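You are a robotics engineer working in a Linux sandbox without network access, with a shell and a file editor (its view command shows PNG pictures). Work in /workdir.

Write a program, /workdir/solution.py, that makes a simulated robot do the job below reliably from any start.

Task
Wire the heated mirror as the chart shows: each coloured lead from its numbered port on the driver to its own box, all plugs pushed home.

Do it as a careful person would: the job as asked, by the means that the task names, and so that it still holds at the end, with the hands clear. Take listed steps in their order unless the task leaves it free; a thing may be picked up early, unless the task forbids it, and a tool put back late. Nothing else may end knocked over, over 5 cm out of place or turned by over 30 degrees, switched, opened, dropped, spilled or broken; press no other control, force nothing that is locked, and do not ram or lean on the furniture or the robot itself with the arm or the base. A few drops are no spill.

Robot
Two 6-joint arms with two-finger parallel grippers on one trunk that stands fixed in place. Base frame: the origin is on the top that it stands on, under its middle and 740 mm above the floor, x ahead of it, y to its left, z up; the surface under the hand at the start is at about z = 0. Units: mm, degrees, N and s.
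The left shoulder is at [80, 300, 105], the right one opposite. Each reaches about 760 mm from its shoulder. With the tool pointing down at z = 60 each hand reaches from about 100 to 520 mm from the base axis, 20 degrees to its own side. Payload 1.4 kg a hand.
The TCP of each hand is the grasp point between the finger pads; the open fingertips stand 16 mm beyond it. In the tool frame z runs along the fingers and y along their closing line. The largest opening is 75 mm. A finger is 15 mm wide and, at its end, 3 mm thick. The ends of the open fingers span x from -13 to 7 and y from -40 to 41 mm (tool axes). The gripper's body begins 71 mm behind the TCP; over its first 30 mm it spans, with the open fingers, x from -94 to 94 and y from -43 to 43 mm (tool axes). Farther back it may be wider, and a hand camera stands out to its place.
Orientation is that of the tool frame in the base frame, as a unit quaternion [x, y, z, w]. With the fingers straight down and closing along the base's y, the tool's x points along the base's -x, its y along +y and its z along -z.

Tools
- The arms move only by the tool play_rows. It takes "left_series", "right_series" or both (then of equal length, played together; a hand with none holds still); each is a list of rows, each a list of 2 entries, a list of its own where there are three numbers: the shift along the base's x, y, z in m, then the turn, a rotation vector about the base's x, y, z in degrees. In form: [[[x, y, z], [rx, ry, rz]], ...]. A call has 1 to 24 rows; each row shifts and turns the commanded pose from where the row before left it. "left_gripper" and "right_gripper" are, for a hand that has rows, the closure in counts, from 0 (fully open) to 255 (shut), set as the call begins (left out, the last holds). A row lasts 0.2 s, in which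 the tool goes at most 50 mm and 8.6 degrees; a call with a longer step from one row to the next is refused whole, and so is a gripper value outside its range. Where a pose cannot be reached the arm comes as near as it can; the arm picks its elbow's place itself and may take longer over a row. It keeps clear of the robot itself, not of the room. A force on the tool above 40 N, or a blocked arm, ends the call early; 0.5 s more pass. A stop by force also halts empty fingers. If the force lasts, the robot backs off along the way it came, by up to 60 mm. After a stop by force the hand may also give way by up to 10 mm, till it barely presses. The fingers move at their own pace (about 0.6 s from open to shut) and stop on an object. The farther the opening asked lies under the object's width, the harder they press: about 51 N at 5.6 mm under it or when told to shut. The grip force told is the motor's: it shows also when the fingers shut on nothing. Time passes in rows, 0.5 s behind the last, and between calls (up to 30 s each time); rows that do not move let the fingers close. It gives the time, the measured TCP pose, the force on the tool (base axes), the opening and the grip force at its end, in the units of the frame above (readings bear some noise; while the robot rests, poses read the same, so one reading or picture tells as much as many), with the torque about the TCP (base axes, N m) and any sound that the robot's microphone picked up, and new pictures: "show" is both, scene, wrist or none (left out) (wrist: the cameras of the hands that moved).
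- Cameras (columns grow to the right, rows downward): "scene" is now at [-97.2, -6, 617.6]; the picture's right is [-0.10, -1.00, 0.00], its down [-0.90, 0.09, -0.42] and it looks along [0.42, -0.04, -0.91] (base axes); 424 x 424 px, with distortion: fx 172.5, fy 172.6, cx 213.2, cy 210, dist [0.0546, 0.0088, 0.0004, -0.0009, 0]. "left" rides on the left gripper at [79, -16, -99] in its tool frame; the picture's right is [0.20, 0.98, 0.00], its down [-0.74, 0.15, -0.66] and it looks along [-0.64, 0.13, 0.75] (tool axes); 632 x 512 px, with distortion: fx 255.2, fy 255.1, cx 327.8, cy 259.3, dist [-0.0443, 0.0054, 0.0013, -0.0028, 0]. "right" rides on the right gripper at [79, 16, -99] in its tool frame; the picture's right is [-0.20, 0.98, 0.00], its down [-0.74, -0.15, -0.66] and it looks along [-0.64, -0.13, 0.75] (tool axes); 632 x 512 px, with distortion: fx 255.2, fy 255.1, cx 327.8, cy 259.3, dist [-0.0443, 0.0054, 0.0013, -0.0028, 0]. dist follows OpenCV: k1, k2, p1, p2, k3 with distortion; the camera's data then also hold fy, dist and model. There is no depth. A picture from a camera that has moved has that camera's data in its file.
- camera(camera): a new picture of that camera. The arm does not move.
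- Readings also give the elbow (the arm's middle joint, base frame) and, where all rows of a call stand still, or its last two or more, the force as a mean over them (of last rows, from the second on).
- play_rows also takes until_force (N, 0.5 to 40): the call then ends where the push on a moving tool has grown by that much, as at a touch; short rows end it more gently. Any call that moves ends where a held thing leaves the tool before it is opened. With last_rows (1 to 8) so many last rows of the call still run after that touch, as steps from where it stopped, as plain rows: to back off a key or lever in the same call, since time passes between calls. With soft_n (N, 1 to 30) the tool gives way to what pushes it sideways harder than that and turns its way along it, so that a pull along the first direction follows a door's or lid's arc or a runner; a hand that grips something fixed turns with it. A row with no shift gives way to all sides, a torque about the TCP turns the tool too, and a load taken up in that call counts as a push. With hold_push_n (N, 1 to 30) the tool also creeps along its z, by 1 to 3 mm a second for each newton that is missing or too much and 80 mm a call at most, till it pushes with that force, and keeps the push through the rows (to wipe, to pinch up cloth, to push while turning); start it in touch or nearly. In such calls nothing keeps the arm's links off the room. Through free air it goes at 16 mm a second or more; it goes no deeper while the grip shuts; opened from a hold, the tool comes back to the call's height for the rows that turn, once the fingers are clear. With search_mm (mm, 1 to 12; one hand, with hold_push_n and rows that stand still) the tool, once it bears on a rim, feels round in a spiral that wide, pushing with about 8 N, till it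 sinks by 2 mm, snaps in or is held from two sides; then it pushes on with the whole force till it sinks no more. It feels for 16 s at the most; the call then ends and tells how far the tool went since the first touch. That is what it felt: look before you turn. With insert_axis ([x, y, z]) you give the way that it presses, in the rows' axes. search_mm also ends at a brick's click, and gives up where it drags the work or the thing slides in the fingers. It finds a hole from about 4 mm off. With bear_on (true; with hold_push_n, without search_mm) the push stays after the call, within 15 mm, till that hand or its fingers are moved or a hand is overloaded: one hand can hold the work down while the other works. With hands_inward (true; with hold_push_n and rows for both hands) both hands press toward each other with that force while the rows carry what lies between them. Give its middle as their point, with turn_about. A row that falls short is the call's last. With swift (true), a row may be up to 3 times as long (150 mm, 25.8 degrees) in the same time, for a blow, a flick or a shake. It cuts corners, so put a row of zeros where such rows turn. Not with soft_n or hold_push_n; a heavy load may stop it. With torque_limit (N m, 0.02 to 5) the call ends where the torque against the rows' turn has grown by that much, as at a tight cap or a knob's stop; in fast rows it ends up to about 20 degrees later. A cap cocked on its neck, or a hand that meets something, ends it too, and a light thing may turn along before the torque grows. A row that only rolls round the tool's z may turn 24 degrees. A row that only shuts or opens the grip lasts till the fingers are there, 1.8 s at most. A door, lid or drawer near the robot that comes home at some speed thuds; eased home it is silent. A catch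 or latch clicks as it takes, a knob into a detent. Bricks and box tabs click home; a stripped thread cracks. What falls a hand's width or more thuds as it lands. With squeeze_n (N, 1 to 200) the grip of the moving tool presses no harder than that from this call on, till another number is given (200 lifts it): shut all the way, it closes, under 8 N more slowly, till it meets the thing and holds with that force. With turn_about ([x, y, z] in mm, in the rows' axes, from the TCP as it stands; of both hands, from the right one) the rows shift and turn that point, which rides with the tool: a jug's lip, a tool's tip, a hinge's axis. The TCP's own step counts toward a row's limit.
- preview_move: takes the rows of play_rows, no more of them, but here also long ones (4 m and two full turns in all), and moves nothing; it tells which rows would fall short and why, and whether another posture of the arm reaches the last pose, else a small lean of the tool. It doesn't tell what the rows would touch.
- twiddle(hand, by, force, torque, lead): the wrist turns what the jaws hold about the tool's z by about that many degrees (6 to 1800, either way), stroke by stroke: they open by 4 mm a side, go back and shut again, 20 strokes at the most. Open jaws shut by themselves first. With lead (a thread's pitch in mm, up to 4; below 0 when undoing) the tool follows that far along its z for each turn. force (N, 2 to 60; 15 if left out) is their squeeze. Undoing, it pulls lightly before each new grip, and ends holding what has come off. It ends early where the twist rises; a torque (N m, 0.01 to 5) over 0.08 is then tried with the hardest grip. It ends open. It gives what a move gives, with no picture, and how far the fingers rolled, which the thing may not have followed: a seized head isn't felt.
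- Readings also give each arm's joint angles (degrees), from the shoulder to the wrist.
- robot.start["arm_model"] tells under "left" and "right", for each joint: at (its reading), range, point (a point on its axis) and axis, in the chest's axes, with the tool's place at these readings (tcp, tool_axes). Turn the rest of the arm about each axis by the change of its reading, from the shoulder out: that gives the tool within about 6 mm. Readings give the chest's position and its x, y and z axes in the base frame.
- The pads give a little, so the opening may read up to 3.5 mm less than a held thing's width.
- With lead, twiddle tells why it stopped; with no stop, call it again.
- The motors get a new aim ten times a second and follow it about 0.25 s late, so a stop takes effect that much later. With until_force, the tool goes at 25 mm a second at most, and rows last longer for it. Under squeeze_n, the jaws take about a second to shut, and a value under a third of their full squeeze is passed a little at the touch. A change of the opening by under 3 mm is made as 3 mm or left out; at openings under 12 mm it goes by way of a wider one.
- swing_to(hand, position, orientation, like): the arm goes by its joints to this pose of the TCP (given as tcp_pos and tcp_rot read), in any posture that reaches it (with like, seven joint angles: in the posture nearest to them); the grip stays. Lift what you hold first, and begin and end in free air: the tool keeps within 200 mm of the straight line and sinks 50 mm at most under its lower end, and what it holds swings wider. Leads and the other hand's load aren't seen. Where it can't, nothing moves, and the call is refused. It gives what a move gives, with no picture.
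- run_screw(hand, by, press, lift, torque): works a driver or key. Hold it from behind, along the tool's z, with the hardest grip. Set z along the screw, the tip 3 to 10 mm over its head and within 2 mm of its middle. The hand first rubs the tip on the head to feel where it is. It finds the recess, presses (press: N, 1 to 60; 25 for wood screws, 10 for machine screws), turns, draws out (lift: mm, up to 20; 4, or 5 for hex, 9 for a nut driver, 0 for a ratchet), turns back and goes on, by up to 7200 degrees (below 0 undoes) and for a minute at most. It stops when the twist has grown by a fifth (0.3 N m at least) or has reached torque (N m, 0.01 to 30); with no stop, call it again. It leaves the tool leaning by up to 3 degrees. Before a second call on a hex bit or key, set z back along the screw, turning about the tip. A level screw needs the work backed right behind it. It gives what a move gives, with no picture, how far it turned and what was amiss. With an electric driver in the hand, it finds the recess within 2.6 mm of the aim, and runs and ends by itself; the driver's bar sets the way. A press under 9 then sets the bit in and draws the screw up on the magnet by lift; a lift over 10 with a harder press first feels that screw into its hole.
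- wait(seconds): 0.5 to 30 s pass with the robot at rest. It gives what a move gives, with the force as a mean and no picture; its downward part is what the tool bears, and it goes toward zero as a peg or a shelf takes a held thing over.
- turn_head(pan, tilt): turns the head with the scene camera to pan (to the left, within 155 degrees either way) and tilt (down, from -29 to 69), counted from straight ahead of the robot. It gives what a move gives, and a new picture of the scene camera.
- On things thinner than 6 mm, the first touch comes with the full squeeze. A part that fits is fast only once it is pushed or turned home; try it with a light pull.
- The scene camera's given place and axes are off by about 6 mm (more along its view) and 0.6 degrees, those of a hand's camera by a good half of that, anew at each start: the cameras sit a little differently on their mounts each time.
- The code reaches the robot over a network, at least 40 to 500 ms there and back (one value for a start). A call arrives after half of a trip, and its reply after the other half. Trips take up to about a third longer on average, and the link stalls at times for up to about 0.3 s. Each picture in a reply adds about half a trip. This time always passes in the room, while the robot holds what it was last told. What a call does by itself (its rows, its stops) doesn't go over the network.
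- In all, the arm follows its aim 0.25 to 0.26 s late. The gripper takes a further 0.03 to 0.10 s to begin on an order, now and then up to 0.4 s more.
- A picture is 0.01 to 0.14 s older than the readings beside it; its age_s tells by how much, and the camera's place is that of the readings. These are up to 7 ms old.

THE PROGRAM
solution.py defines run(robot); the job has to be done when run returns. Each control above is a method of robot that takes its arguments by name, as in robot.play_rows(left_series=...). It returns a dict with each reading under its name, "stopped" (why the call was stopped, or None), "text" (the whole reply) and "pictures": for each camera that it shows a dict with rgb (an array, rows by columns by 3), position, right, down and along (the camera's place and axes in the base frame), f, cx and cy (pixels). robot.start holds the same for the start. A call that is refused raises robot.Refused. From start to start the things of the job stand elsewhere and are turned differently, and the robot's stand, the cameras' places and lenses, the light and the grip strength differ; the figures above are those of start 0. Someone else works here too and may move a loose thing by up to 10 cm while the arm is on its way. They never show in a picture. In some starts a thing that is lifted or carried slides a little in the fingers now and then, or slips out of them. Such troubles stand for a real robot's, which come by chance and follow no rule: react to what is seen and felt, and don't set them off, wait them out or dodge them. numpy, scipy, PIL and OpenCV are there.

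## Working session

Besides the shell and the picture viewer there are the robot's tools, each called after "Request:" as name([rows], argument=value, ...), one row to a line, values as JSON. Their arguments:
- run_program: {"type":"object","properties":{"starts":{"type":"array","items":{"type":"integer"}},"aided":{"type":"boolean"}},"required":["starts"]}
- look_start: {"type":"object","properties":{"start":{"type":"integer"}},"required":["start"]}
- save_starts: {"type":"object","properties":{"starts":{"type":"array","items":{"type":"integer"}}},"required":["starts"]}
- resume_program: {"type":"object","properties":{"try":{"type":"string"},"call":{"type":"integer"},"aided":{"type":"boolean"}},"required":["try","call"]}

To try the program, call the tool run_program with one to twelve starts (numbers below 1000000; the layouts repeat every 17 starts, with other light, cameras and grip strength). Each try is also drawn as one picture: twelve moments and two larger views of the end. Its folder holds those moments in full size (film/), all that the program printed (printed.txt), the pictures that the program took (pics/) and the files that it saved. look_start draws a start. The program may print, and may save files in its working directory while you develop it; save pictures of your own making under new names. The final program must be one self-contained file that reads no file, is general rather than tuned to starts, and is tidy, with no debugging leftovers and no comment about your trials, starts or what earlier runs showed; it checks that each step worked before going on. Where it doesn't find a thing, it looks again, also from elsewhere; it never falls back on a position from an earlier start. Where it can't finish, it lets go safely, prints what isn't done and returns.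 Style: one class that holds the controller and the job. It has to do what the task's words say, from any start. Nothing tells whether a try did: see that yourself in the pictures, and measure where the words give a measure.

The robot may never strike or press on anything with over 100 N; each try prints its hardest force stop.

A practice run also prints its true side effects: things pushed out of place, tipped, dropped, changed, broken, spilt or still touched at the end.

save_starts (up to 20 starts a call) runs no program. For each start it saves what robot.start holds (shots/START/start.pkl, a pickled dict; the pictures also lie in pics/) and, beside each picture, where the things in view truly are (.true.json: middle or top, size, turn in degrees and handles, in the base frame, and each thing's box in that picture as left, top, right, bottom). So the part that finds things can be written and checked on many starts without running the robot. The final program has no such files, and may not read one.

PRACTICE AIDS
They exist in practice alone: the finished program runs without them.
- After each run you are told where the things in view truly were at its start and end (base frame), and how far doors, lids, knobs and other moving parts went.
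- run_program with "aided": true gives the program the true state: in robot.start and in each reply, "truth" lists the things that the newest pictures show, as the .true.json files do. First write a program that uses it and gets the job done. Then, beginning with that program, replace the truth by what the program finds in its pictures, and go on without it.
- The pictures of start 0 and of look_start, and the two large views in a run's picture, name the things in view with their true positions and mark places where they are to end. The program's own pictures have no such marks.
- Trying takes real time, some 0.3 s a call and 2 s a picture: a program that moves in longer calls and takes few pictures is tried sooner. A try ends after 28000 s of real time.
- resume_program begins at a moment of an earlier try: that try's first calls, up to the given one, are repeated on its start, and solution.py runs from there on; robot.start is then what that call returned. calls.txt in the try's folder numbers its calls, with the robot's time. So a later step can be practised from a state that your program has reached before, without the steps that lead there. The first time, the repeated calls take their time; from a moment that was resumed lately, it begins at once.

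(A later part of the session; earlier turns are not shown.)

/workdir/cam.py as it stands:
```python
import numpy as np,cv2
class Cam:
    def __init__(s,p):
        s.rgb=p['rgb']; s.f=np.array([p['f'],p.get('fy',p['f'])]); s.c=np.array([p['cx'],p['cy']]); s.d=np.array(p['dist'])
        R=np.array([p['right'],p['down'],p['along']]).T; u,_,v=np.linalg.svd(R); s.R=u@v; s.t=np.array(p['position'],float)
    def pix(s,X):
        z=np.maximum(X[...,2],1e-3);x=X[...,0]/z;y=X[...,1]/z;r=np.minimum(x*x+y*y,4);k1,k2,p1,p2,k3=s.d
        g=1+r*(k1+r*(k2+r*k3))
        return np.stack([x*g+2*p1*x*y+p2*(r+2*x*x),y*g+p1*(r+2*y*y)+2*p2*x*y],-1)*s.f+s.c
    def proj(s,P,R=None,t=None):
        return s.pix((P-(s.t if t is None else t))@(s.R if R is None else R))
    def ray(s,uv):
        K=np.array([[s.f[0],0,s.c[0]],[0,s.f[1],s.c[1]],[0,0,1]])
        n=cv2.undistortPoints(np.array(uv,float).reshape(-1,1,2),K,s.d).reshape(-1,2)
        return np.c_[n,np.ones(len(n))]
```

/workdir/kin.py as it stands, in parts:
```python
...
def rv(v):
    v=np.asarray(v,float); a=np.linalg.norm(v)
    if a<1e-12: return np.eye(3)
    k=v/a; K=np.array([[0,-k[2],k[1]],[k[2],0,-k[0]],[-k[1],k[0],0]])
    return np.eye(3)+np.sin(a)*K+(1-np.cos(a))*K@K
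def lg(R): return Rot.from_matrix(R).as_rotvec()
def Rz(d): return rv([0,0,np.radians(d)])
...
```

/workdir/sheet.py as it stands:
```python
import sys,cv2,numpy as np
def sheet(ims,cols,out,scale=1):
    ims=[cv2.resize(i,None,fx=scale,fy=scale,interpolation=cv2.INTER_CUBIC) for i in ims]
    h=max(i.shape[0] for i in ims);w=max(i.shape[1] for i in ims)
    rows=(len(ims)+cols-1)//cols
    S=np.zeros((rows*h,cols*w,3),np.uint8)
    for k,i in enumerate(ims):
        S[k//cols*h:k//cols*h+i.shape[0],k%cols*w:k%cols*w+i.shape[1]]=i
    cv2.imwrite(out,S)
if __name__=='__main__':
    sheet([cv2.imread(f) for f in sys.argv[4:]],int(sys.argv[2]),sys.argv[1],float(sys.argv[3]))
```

View /workdir/v/a.png

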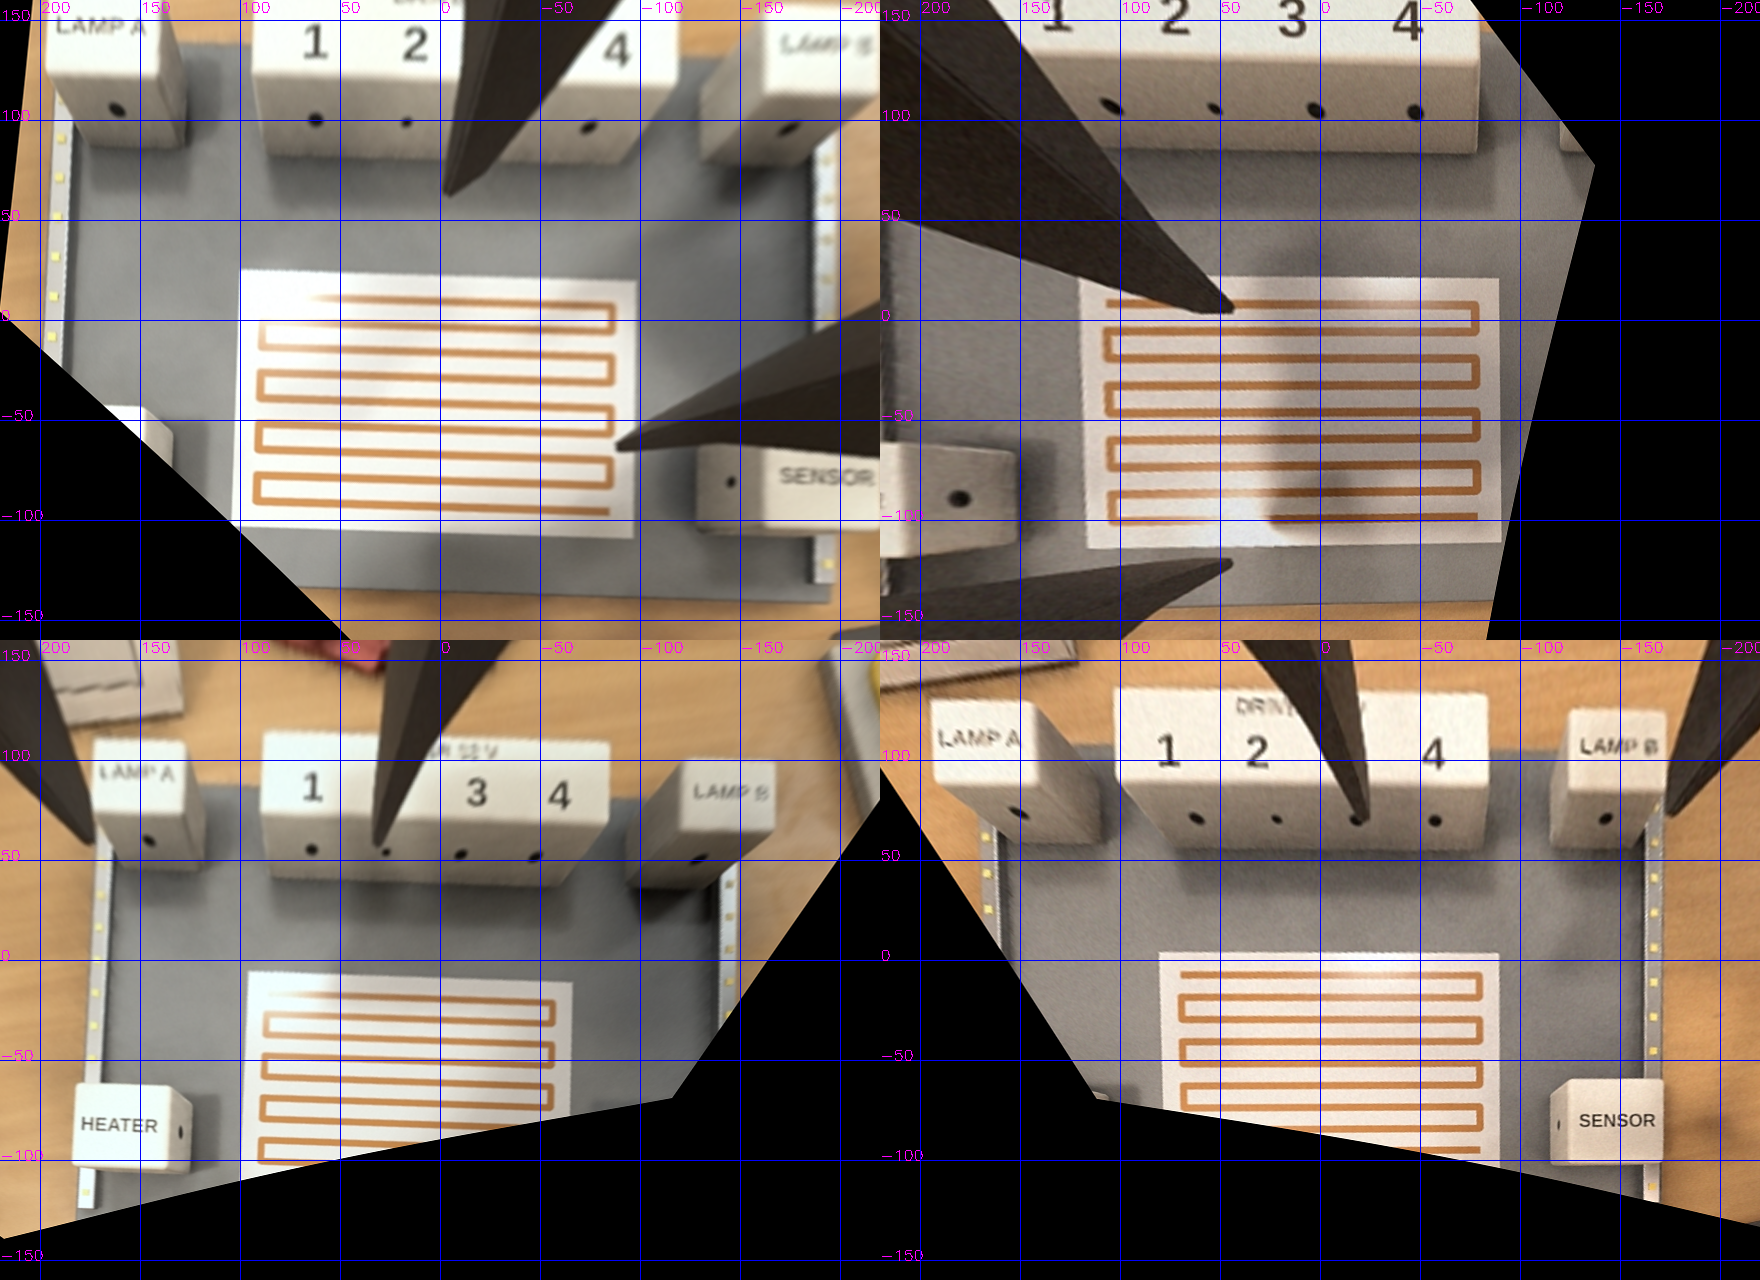

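```bash
cd /workdir; cat > reg.py <<'E'
import numpy as np,cv2
from kin import rv,Rz,lg
from cam import Cam
PAR=dict(top=12.,px0=-108.,px1=22.,py=100.,t0=9.,tp=13.2,tw=4.3,ty=88.,te=88.,
 dx0=83.,dx1=131.,dy=90.,h=54.,hz=36.,p1=60.,p2=20.,lx0=86.,lx1=130.,ly=150.,lw=22.,sx=-83.,sw=22.,sy0=128.,sy1=176.,rb=3.5,rs=2.3,
 my=200.,mx=140.,fil=2.,sz=16.,sy=191.,shw=4.,sl=130.)
def boxes(p):
    B=[(p['dx0'],p['dx1'],-p['dy'],p['dy'])]
    for g in (1,-1):
        B.append((p['lx0'],p['lx1'],*sorted((g*(p['ly']-p['lw']),g*(p['ly']+p['lw'])))))
        B.append((p['sx']-p['sw'],p['sx']+p['sw'],*sorted((g*p['sy0'],g*p['sy1']))))
    return np.array([[[a,c,p['top']],[b,d,p['h']]] for a,b,c,d in B])
def holes(p):
    z=p['hz']
    return [((p['dx0'],y,z),(1,0,0),r) for y,r in((p['p1'],p['rb']),(p['p2'],p['rs']),(-p['p2'],p['rb']),(-p['p1'],p['rb']))]+[((p['lx0'],g*p['ly'],z),(1,0,0),p['rb']) for g in(1,-1)]+[((p['sx'],p['sy0'],z),(0,1,0),p['rb']),((p['sx'],-p['sy0'],z),(0,-1,0),p['rs'])]
def model(p):
    """rows: point, tangent, direction in which the feature rises, channel, group"""
    S=[]
    def line(a,b,n,ch,g,k):
        a=np.array(a,float);b=np.array(b,float);T=(b-a)/np.linalg.norm(b-a)
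        for u in (np.arange(k)+.5)/k: S.append([*(a+u*(b-a)),*T,*n,ch,g])
    z=p['top']
    line((p['px1'],-p['py'],z),(p['px1'],p['py'],z),(-1,0,0),0,0,30);line((p['px0'],-p['py'],z),(p['px0'],p['py'],z),(1,0,0),0,0,30)
    for g in(1,-1): line((p['px0'],g*p['py'],z),(p['px1'],g*p['py'],z),(0,-g,0),0,0,26)
    w=p['tw']/2
    for i in range(9):
        x=p['t0']-i*p['tp']
        for g in(1,-1):
            line((x+g*w,-82,z),(x+g*w,82,z),(-g,0,0),1,1,12)
            if i<8:
                y=p['ty']*(-1 if i%2==0 else 1)
                line((x-4,y+g*w,z),(x-p['tp']+4,y+g*w,z),(0,-g,0),1,2,2)
    for c,a,r in holes(p):
        u=np.cross(a,[0,0,1.])
        for t in np.arange(8)*np.pi/4:
            n=u*np.cos(t)+np.array([0,0,1])*np.sin(t);S.append([*(c+r*n),*np.cross(a,n),*n,0,3])
    line((-p['mx'],-190,z),(-p['mx'],190,z),(-1,0,0),1,4,24);line((p['mx'],-190,z),(p['mx'],190,z),(1,0,0),1,4,36)
    for g in(1,-1): line((-130,g*p['my'],z),(130,g*p['my'],z),(0,g,0),1,4,20)
    return np.array(S)
def silhouettes(p,c):
    S=[];r=p['fil']
    for lo,hi in boxes(p):
        lo=lo+[r,r,0];hi=hi-r
        for ax in range(3):
            b,d=[k for k in range(3) if k!=ax]
            for sb in(-1,1):
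                for sd in(-1,1):
                    if ax<2 and sd<0: continue
                    k=int(round((hi[ax]-lo[ax])/12.3+.01)) if 0 else (12 if hi[ax]-lo[ax]>100 else 4)
                    for u in (np.arange(k)+.5)/k:
                        P=np.zeros(3);P[ax]=lo[ax]+u*(hi[ax]-lo[ax]);P[b]=(hi if sb>0 else lo)[b];P[d]=(hi if sd>0 else lo)[d]
                        T=np.eye(3)[ax];n=np.cross(T,P-c);n/=np.linalg.norm(n)
                        if n[b]*sb+n[d]*sd<0:n=-n
                        ok=min(n[b]*sb,n[d]*sd)>.05
                        S.append([*(P+r*n),*T,*-n,0,5 if ok else -1])
    return np.array(S)
def hidden(P,c,B,pad=-1.0):
    d=(c-P)[:,None,:];d=np.where(np.abs(d)<1e-9,1e-9,d)
    a=(B[None,:,0]-pad-P[:,None])/d;b=(B[None,:,1]+pad-P[:,None])/d
    t0=np.minimum(a,b).max(2);t1=np.maximum(a,b).min(2)
    return ((t1>np.maximum(t0,0))&(t0<1)).any(1)
def feats(rgb):
    f=cv2.GaussianBlur(rgb.astype(np.float32),(0,0),.7)+8
    return np.stack([np.log(f.mean(2)),2.5*(f[...,0]-f[...,2])/(f[...,0]+f[...,2])],-1)
def measure(v,F,S,R,t,L,B):
    P=S[:,:3];X=(P-t)@R;uv=v.pix(X);e=v.proj(P+S[:,3:6],R,t)-uv;m=v.proj(P+S[:,6:9],R,t)-uv
    n=np.c_[-e[:,1],e[:,0]];n/=np.linalg.norm(n,axis=1)[:,None]+1e-9;k=(n*m).sum(1);n*=np.sign(k)[:,None]
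    H,W=F.shape[:2]
    ok=(X[:,2]>30)&(uv[:,0]>4)&(uv[:,0]<W-5)&(uv[:,1]>4)&(uv[:,1]<H-5)&(S[:,10]>=0)&(np.abs(k)>.25)&~hidden(P,t,B)
    i=np.flatnonzero(ok);o=np.arange(-L-1,L+1.1,.5)
    if len(i)==0: return i,np.zeros((0,2)),np.zeros((0,2)),np.zeros(0)
    q=(uv[i,None]+o[None,:,None]*n[i,None]).astype(np.float32)
    pr=cv2.remap(F,q[...,0],q[...,1],cv2.INTER_LINEAR,borderMode=cv2.BORDER_REPLICATE)
    lum=pr[...,0];pr=np.where(S[i,9:10]==0,pr[...,0],pr[...,1])
    g=pr[:,4:]-pr[:,:-4];o=o[2:-2]
    pk=np.zeros_like(g);pk[:,1:-1]=np.where((g[:,1:-1]>=g[:,:-2])&(g[:,1:-1]>g[:,2:]),g[:,1:-1],0)
    j=np.clip((np.minimum(pk,.25)*np.exp(-.5*(o/L)**2)).argmax(1),1,len(o)-2);r=np.arange(len(i))
    a,b,c=g[r,j-1],g[r,j],g[r,j+1];off=o[j]+.5*np.clip(.5*(a-c)/np.minimum(a-2*b+c,-1e-6),-1,1)
    w=np.clip((pk[r,j]-.04)/.12,0,1)
    return i,uv[i]+off[:,None]*n[i],n[i],w
def step(v,P,q,n,w,R,t,s,prior=None):
    X=(P-t)@R;r=((v.pix(X)-q)*n).sum(1)
    x,y,z=X.T;G=np.c_[n[:,0]*v.f[0]/z,n[:,1]*v.f[1]/z,-(n[:,0]*v.f[0]*x+n[:,1]*v.f[1]*y)/z**2]
    J=np.c_[-G,np.cross(G,X)];ww=w/(1+(r/s)**2)**2
    A=J.T@(J*ww[:,None])/s**2+np.diag([1/15**2]*3+[1/.08**2]*3);d=-np.linalg.solve(A,J.T@(ww*r)/s**2)
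    return R@rv(d[3:]),t+R@d[:3],r
def icp(v,F,R,t,p,Ls=(6,4,3,2,2),S0=None):
    S=np.r_[model(p) if S0 is None else S0,silhouettes(p,t)];B=boxes(p)
    for L in Ls:
        i,q,n,w=measure(v,F,S,R,t,L,B)
        if len(i)<20: return R,t,0
        for _ in range(2): R,t,r=step(v,S[i,:3],q,n,w,R,t,L*.5)
    return R,t,(w*np.exp(-r**2/2)).sum()
def draw(v,R,t,p,sc=2):
    S=np.r_[model(p),silhouettes(p,t)];i,q,n,w=measure(v,feats(v.rgb),S,R,t,2,boxes(p))
    im=cv2.resize(v.rgb[...,::-1],None,fx=sc,fy=sc,interpolation=cv2.INTER_CUBIC);uv=v.proj(S[i,:3],R,t);r=((uv-q)*n).sum(1)
    for u,a,b in zip(uv,w,r): cv2.circle(im,tuple(((u+.5)*sc-.5).round().astype(int)),1,(0,200,0) if a>.3 and abs(b)<1 else (0,0,255),-1)
    return im
E
cat > t1.py <<'E'
import pickle,time
from reg import *
from sheet import sheet
np.set_printoptions(precision=1,suppress=True,linewidth=170)
L=pickle.load(open('runs/003_start0/log.pkl','rb'))
V=[Cam(p) for n,t,k,o in L for c,p in o.get('pictures',{}).items()]
c=np.array([288,-26,0.]);Q=Rz(-11);out=[];S0=model(PAR)
for v in V:
    F=feats(v.rgb);R0=Q.T@v.R;t0=Q.T@(v.t-c);best=(0,0,-1)
    for dx in np.arange(-18,19,6):
        for dy in (-16,-8,0,8,16):
            r=icp(v,F,R0,t0+[dx,dy,0],PAR,(8,6,4,3,2),S0)
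            if r[2]>best[2]:best=r
    R,t,s=icp(v,F,best[0],best[1],PAR,(3,3,2,2),S0);out.append((R,t))
    print(round(s),t-t0,np.degrees(lg(R@R0.T)))
pickle.dump(out,open('poses0.pkl','wb'))
sheet([draw(V[i],*out[i],PAR,1.5) for i in (0,4,6,11)],2,'v/a.png')
E
time python3 t1.py
```

```text
125 [ -2.  -10.7   0.5] [ 1.1 -1.3  2. ]
156 [-2.7 -9.4 -1.1] [ 0.6 -1.6  2.1]
151 [-3.1 -7.6 -2. ] [-0.1 -1.8  1.9]
277 [ -4.7 -11.7  -0.6] [ 0.7 -1.7  2.3]
174 [ 6.6 -6.5  3.7] [ 0.5 -0.5  1.9]
298 [-10.8  -2.5   1.8] [ 0.9 -1.5  2.5]
339 [-10.9  -7.8  -0.9] [ 0.6 -1.7  1.9]
146 [-2.7 -9.7  2.1] [ 1.  -1.2  1.8]
131 [5.5 1.6 3.1] [-0.6  2.1 -0.6]
188 [ 3.4 -0.2 -1.1] [-0.6  1.4 -0.4]
168 [ 2.3 -1.7  0.5] [-0.4  2.  -0.1]
290 [-3.1  1.5 -1.9] [-1.5  0.4 -0.6]
180 [ 5.3  0.8 -0.7] [-1.   1.9 -0.6]
312 [-1.3 -2.9 -2. ] [-2.1 -1.  -0.8]
248 [ 9.  -5.7  0.5] [-2.   2.  -0.7]
156 [ 2.8 -0.4  3.1] [ 0.   1.9 -0.3]
real	0m10.792s
user	0m10.130s
sys	0m0.308s
```

View /workdir/v/a.png

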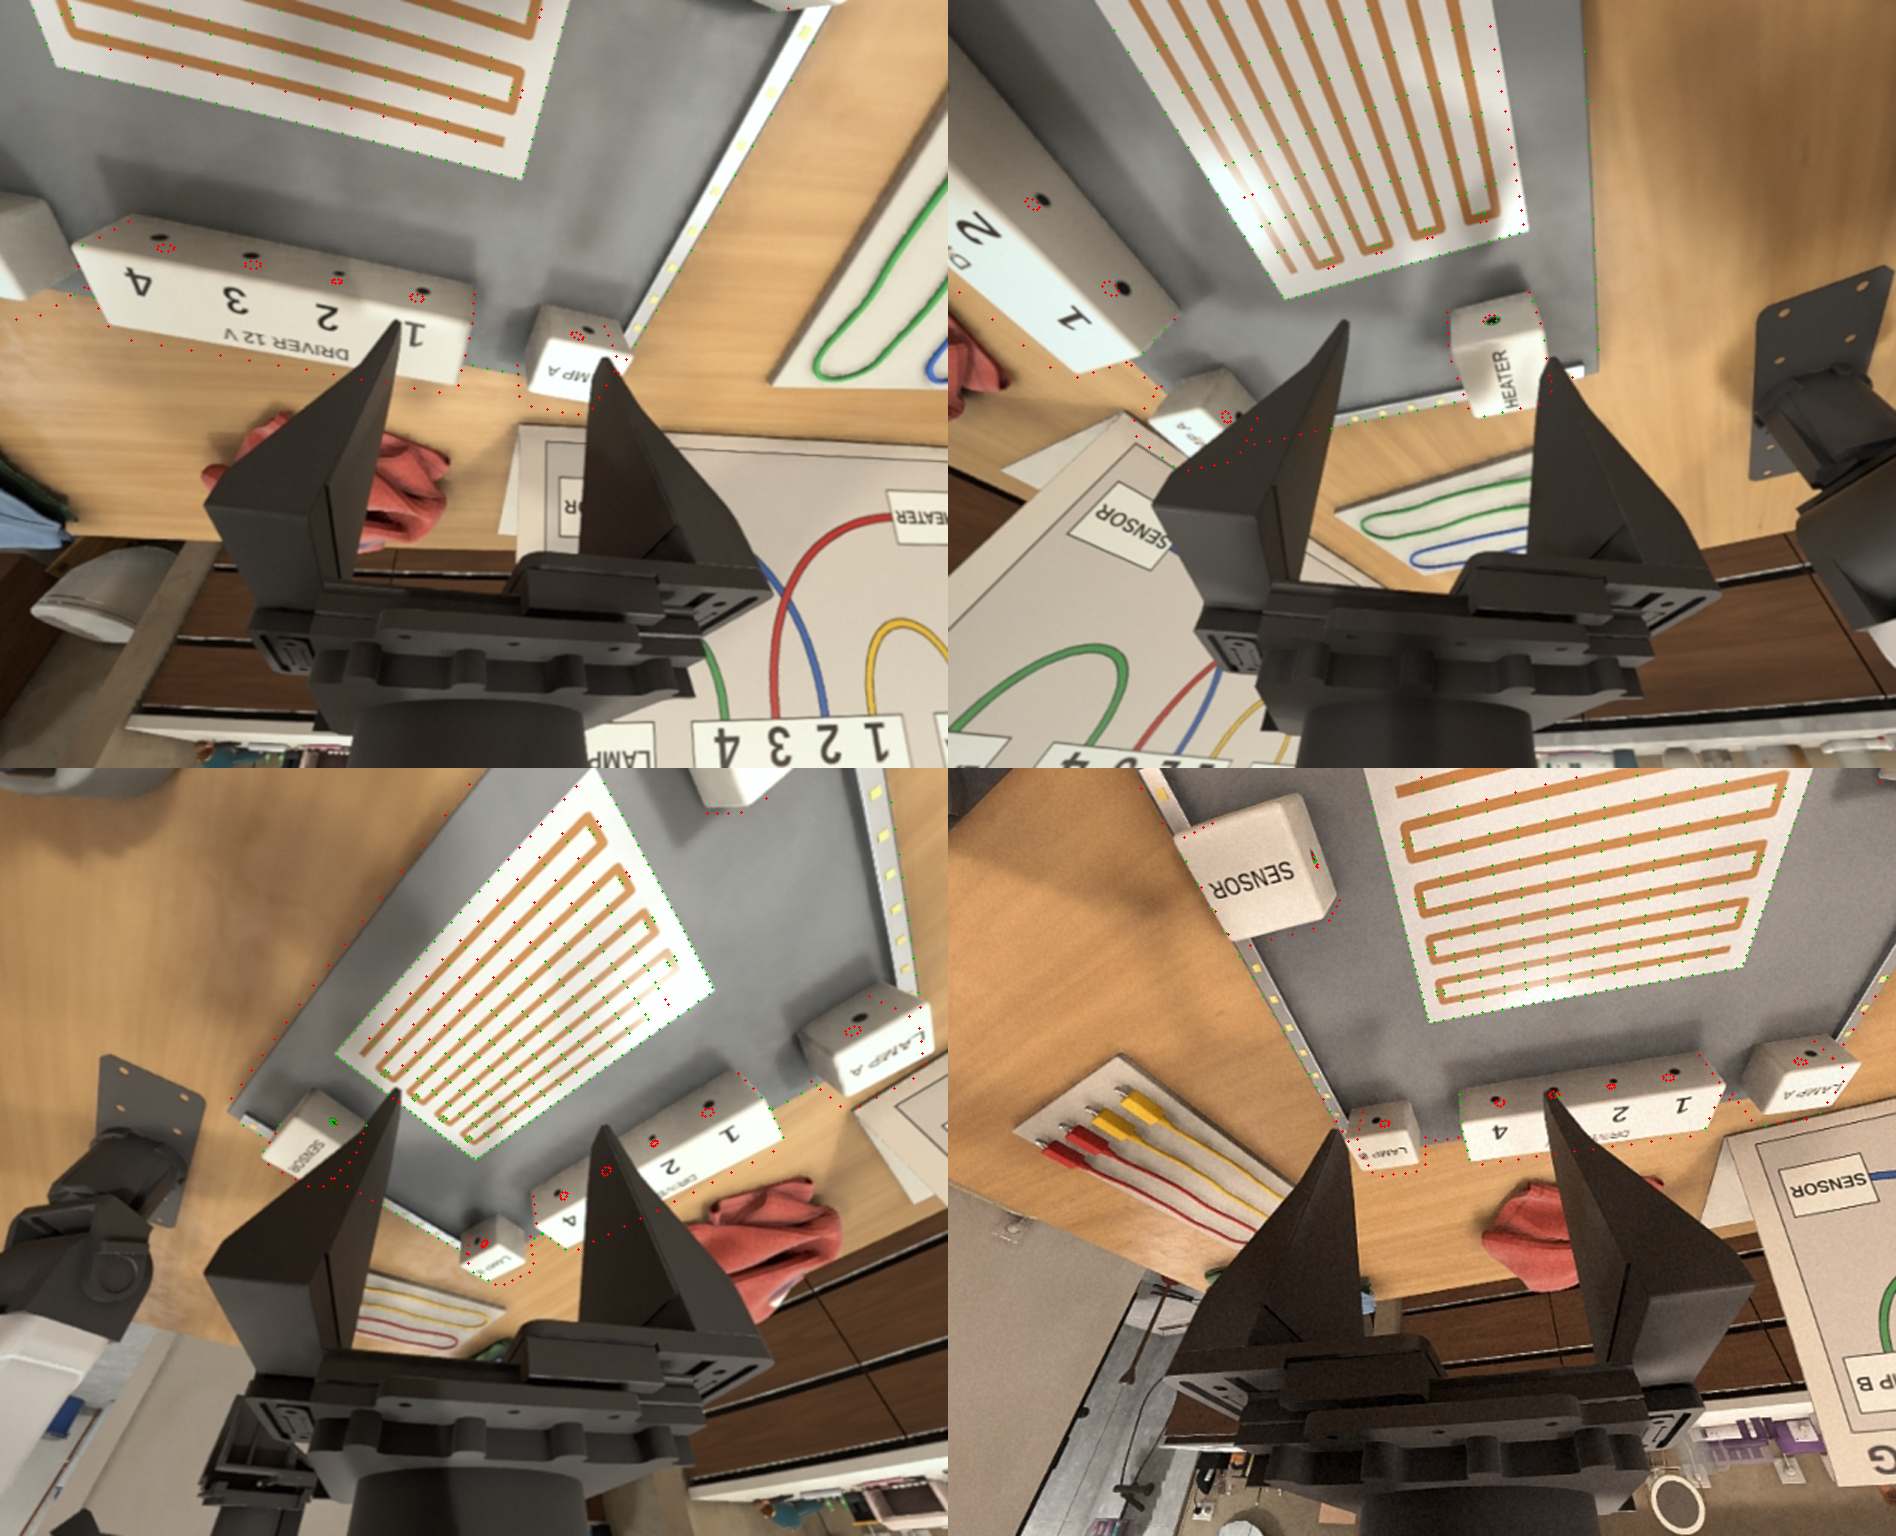

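```bash
cd /workdir; cat > t2.py <<'E'
import pickle,time
from reg import *
from scipy.optimize import least_squares
np.set_printoptions(precision=2,suppress=True,linewidth=170)
L=pickle.load(open('runs/003_start0/log.pkl','rb'))
V=[Cam(p) for n,t,k,o in L for c,p in o.get('pictures',{}).items()]
poses=pickle.load(open('poses0.pkl','rb'))
for c,a,r in holes(PAR):
    obs=[]
    for v,(R,t) in zip(V,poses):
        g=v.rgb.mean(2).astype(np.float32);bh=1-g/(cv2.morphologyEx(g,cv2.MORPH_CLOSE,np.ones((17,17)))+1)
        n,lab,st,ce=cv2.connectedComponentsWithStats((bh>.45).astype(np.uint8))
        u=v.proj(np.array(c,float),R,t);d=np.linalg.norm(ce-u,axis=1);j=d.argmin()
        if d[j]<12 and 6<st[j,4]<150 and np.dot(np.array(c)-t,a)>20: obs.append((v,R,t,ce[j]))
    f=lambda P:np.concatenate([v.proj(P,R,t)-u for v,R,t,u in obs])
    s=least_squares(f,np.array(c,float),loss='soft_l1');print(c,len(obs),s.x,np.median(np.abs(s.fun)))
E
python3 t2.py
```

```text
(83.0, 60.0, 36.0) 14 [79.   62.84 34.96] 0.30353525529687886
(83.0, 20.0, 36.0) 14 [78.83 20.81 35.09] 0.3467991246139235
(83.0, -20.0, 36.0) 12 [ 79.01 -20.84  34.81] 0.33051929424640036
(83.0, -60.0, 36.0) 14 [ 79.15 -62.69  34.59] 0.3199497025086089
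(86.0, 150.0, 36.0) 8 [ 82.08 155.71  33.4 ] 0.23260186013895634
(86.0, -150.0, 36.0) 7 [  81.98 -155.58   33.12] 0.4040549332994203
(-83.0, 128.0, 36.0) 4 [-84.08 129.82  33.84] 0.5080972879825154
(-83.0, -128.0, 36.0) 4 [ -84.2  -129.26   34.01] 0.5304446836019849
```

```bash
cd /workdir; cat > ba.py <<'E'
import pickle,time,sys
from reg import *
from sheet import sheet
np.set_printoptions(precision=2,suppress=True,linewidth=170)
def ba(V,poses,p,free,Ls,fixed_groups=None):
    F=[feats(v.rgb) for v in V]
    for L in Ls:
        S0=model(p);dS=[]
        for k in free:
            q=dict(p);q[k]+=.01;dS.append((q,(model(q)-S0)[:,:3]/.01))
        A=np.eye(len(free))*.05;b=np.zeros(len(free));keep=[];allr=[];allg=[]
        for v,f,(R,t) in zip(V,F,poses):
            Sil=silhouettes(p,t);S=np.r_[S0,Sil];i,q,n,w=measure(v,f,S,R,t,L,boxes(p))
            X=(S[i,:3]-t)@R;r=((v.pix(X)-q)*n).sum(1);x,y,z=X.T
            G=np.c_[n[:,0]*v.f[0]/z,n[:,1]*v.f[1]/z,-(n[:,0]*v.f[0]*x+n[:,1]*v.f[1]*y)/z**2]
            J=np.c_[-G,np.cross(G,X)];ww=w/(1+(r/(L*.4))**2)**2
            K=np.stack([((np.r_[d,(silhouettes(qq,t)-Sil)[:,:3]/.01 if k in BOX else 0*Sil[:,:3]][i]@R)*G).sum(1) for k,(qq,d) in zip(free,dS)],1)
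            JJ=np.linalg.inv(J.T@(J*ww[:,None])+1e-6*np.eye(6));JK=J.T@(K*ww[:,None]);Jr=J.T@(ww*r)
            A+=K.T@(K*ww[:,None])-JK.T@JJ@JK;b+=K.T@(ww*r)-JK.T@JJ@Jr;keep.append((JJ,JK,Jr));allr.append(r[w>.5]);allg.append(S[i,10][w>.5])
        d=-np.linalg.solve(A,b)
        for k,x in zip(free,d):p[k]+=x
        for j,(JJ,JK,Jr) in enumerate(keep):
            e=-JJ@(Jr+JK@d);R,t=poses[j];poses[j]=(R@rv(e[3:]),t+R@e[:3])
        allr=np.concatenate(allr);allg=np.concatenate(allg)
        print(L,[(g,int((allg==g).sum()),round(float(np.median(np.abs(allr[allg==g]))),2),round(float(np.median(allr[allg==g])),2)) for g in range(6)])
    print({k:round(float(x),2) for k,x in p.items()})
BOX='dx0 dx1 dy h lx0 lx1 ly lw sx sw sy0 sy1 fil'.split()
if __name__=='__main__':
    L=pickle.load(open('runs/003_start0/log.pkl','rb'))
    V=[Cam(p) for n,t,k,o in L for c,p in o.get('pictures',{}).items()]
    poses=[(R,t+[3,0,0]) for R,t in pickle.load(open('poses0.pkl','rb'))]
    p=dict(PAR,px0=-105.,px1=25.,t0=12.,dx0=82.,dx1=128.,dy=94.,hz=34.,p1=63.,p2=21.,lx0=85.,lx1=125.,ly=156.,sx=-81.,sy0=130.,sy1=180.)
    free='px0 px1 py t0 tp tw ty dx0 dx1 dy h hz p1 p2 lx0 lx1 ly lw sx sw sy0 sy1 rb rs my'.split()
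    ba(V,poses,p,free,[5,5,5,4,4,3,3,3,2,2,2,2])
    pickle.dump((p,poses),open('ba0.pkl','wb'))
    sheet([draw(V[i],*poses[i],p,1.5) for i in (0,4,6,11)],2,'v/a.png')
E
time python3 ba.py | tail -3
```

```text
2 [(0, 1013, 0.09, 0.01), (1, 2058, 0.12, -0.02), (2, 294, 0.2, -0.01), (3, 649, 0.2, 0.02), (4, 356, 0.27, -0.01), (5, 520, 0.26, -0.01)]
2 [(0, 1013, 0.1, 0.01), (1, 2058, 0.13, -0.02), (2, 294, 0.2, -0.01), (3, 648, 0.2, 0.02), (4, 357, 0.26, -0.03), (5, 513, 0.26, -0.01)]
{'top': 12.0, 'px0': -110.66, 'px1': 21.16, 'py': 101.36, 't0': 7.71, 'tp': 13.14, 'tw': 3.79, 'ty': 89.04, 'te': 88.0, 'dx0': 79.57, 'dx1': 124.37, 'dy': 90.92, 'h': 53.35, 'hz': 33.39, 'p1': 63.8, 'p2': 21.29, 'lx0': 81.5, 'lx1': 118.42, 'ly': 156.91, 'lw': 23.99, 'sx': -85.06, 'sw': 21.94, 'sy0': 131.61, 'sy1': 180.53, 'rb': 2.95, 'rs': 2.02, 'my': 201.98, 'mx': 140.0, 'fil': 2.0, 'sz': 16.0, 'sy': 191.0, 'shw': 4.0, 'sl': 130.0}
real	0m19.090s
user	0m18.931s
sys	0m0.153s
```

View /workdir/v/a.png

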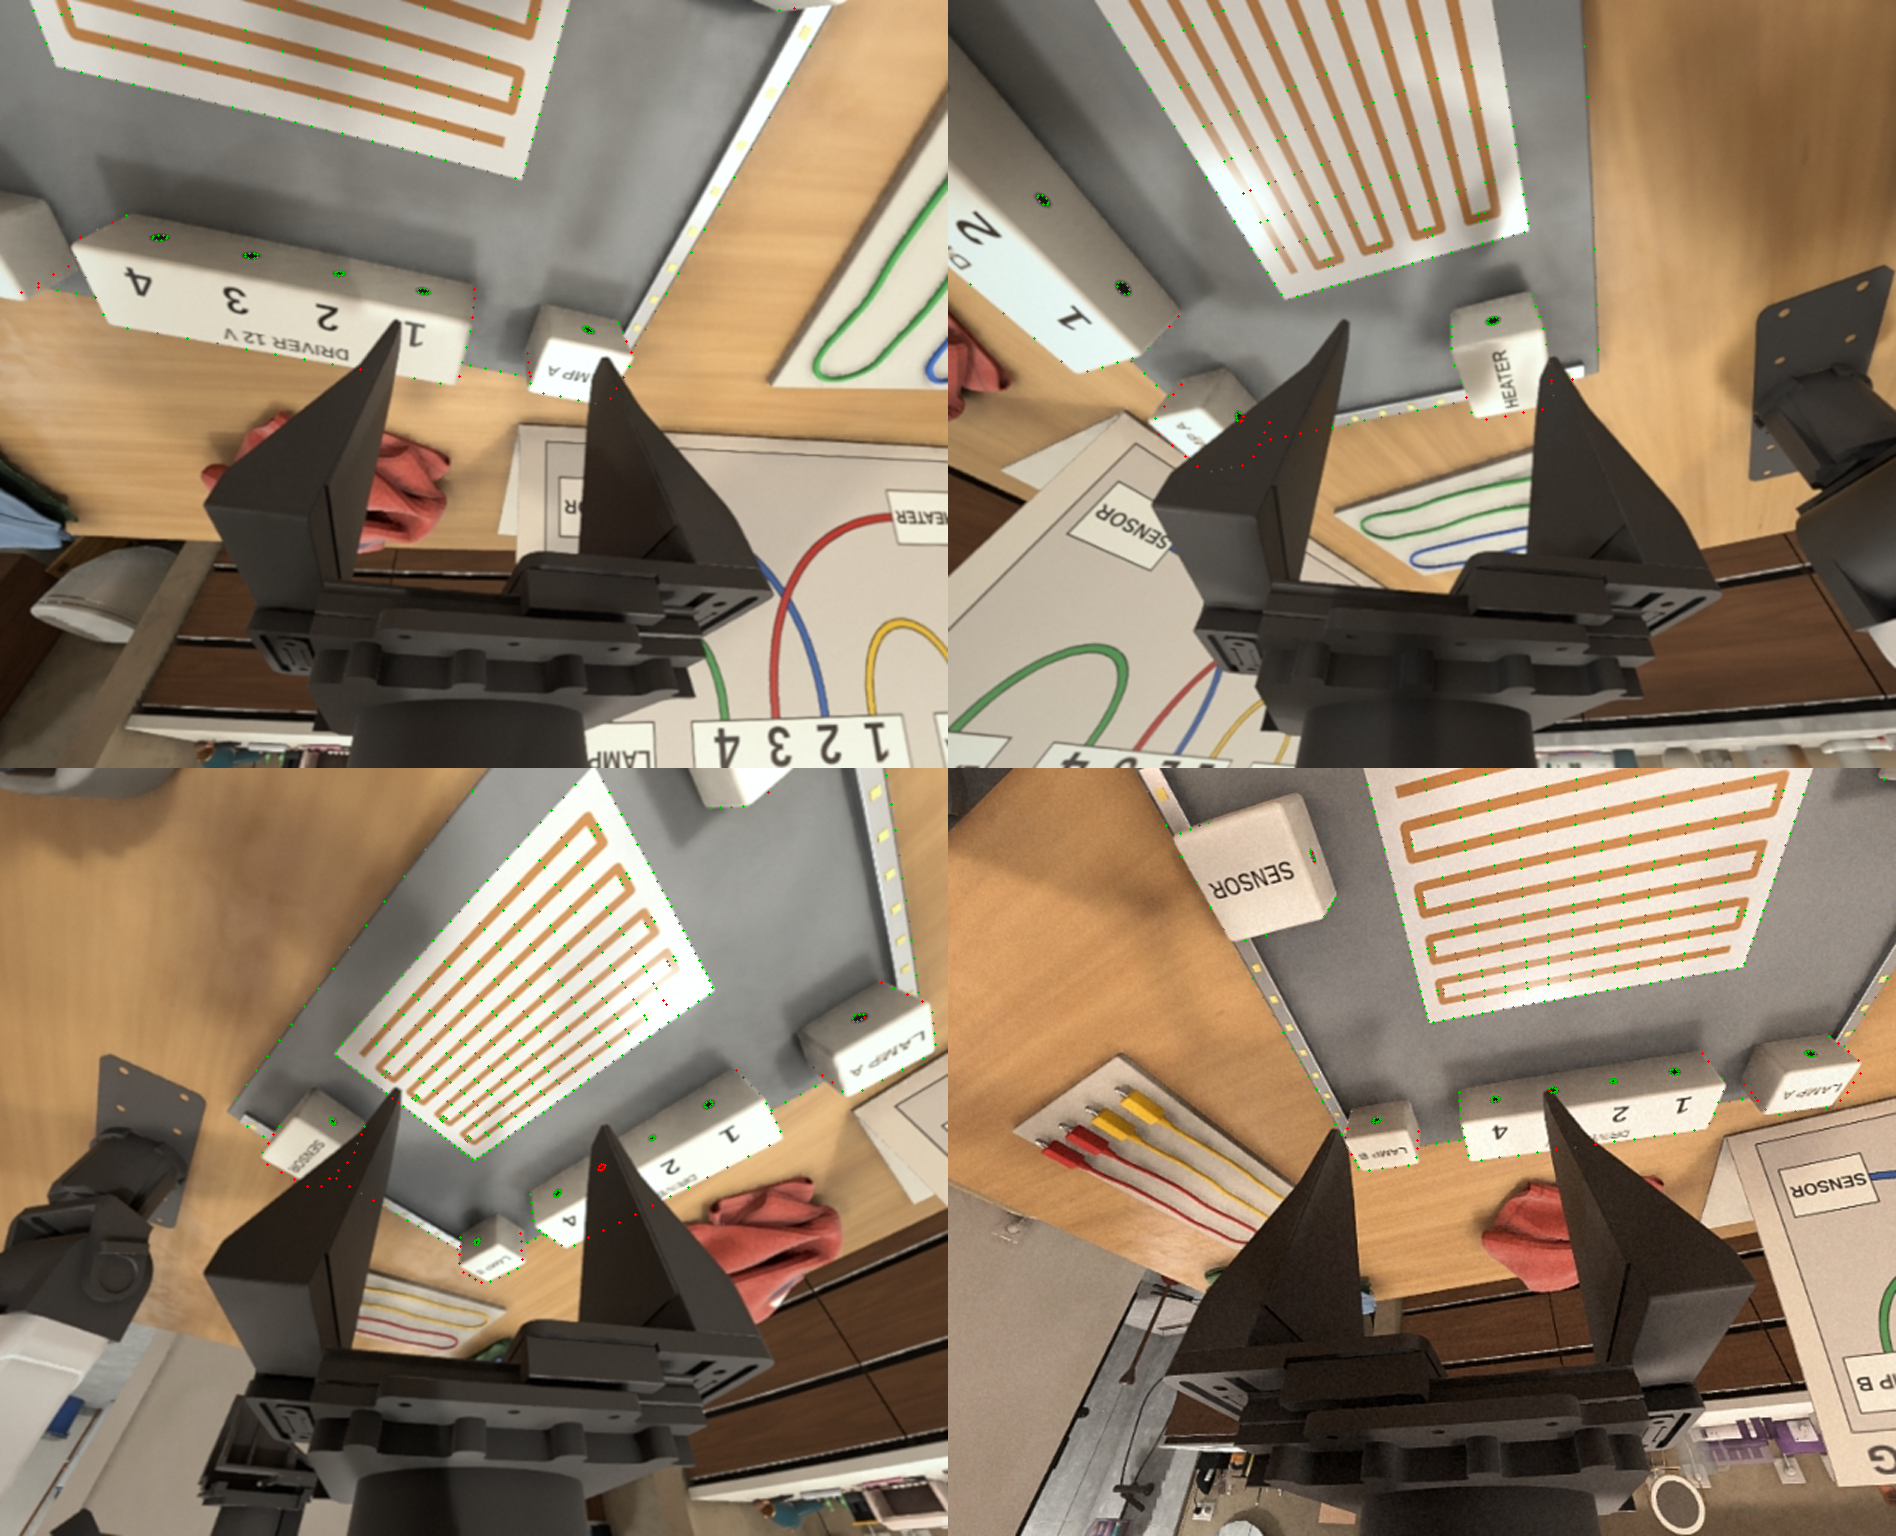

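```bash
cd /workdir; python3 - <<'E'
import re
s=open('reg.py').read()
s=s.replace("for g in(1,-1)]+[((p['sx'],p['sy0'],z),(0,1,0),p['rb']),((p['sx'],-p['sy0'],z),(0,-1,0),p['rs'])]","for g in(1,-1)]+[((p['sx'],p['sy0'],p['hz3']),(0,1,0),p['rb']),((p['sx'],-p['sy0'],p['hz3']),(0,-1,0),p['rs'])]").replace("g*p['ly'],z),(1,0,0)","g*p['ly'],p['hz2']),(1,0,0)")
s=s.replace("line((p['mx'],-190,z),(p['mx'],190,z)","line((p['mx1'],-190,z),(p['mx1'],190,z)").replace("PAR=dict(","PAR=dict(hz2=33.,hz3=33.,mx1=140.,")
open('reg.py','w').write(s)
E
cat > t3.py <<'E'
from ba import *
L=pickle.load(open('runs/003_start0/log.pkl','rb'))
V=[Cam(p) for n,t,k,o in L for c,p in o.get('pictures',{}).items()]
p,poses=pickle.load(open('ba0.pkl','rb'));k=100/p['py']
for a in p:
    if a in('top','fil'):continue
    p[a]=12+(p[a]-12)*k if a in('h','hz') else p[a]*k
d=20-p['px1']
for a in 'px0 px1 t0 dx0 dx1 lx0 lx1 sx'.split():p[a]+=d
p.update(hz2=33.,hz3=33.,mx1=138+d,mx=138-d,lw=22.5,fil=3.)
poses=[(R,(t-[0,0,12])*k+[d,0,12]) for R,t in poses]
free='px0 t0 tp tw ty dx0 dx1 dy h hz hz2 hz3 p1 p2 lx0 lx1 ly lw sx sw sy0 sy1 rb rs my mx mx1 fil'.split()
ba(V,poses,p,free,[3,3,3,2,2,2,2,2,2])
pickle.dump((p,poses),open('ba1.pkl','wb'))
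E
python3 t3.py | tail -2
python3 - <<'E'
import cv2
from sheet import sheet
a=cv2.imread('runs/004_start0/pics/015_left.png');b=cv2.imread('runs/004_start0/pics/007_left.png');c=cv2.imread('runs/004_start0/pics/011_left.png');d=cv2.imread('shots/6/pics/000_left.png')
sheet([a[135:215,265:385],b[170:250,350:470],c[175:255,280:400],d[20:100,230:350]],2,'v/a.png',7)
E
```

```text
2 [(0, 1013, 0.09, 0.01), (1, 2056, 0.13, -0.03), (2, 293, 0.19, -0.02), (3, 649, 0.2, 0.02), (4, 344, 0.27, -0.02), (5, 378, 0.29, 0.0)]
{'top': 12.0, 'px0': -110.05, 'px1': 20.0, 'py': 100.0, 't0': 6.72, 'tp': 12.97, 'tw': 3.74, 'ty': 87.85, 'te': 86.82, 'dx0': 77.55, 'dx1': 123.63, 'dy': 90.34, 'h': 52.44, 'hz': 33.16, 'p1': 62.92, 'p2': 21.0, 'lx0': 79.79, 'lx1': 116.22, 'ly': 155.08, 'lw': 23.89, 'sx': -84.76, 'sw': 21.88, 'sy0': 129.24, 'sy1': 178.97, 'rb': 2.9, 'rs': 2.0, 'my': 199.16, 'mx': 138.99, 'fil': 3.63, 'sz': 15.79, 'sy': 188.44, 'shw': 3.95, 'sl': 128.26, 'hz2': 32.8, 'hz3': 33.86, 'mx1': 137.05}
```

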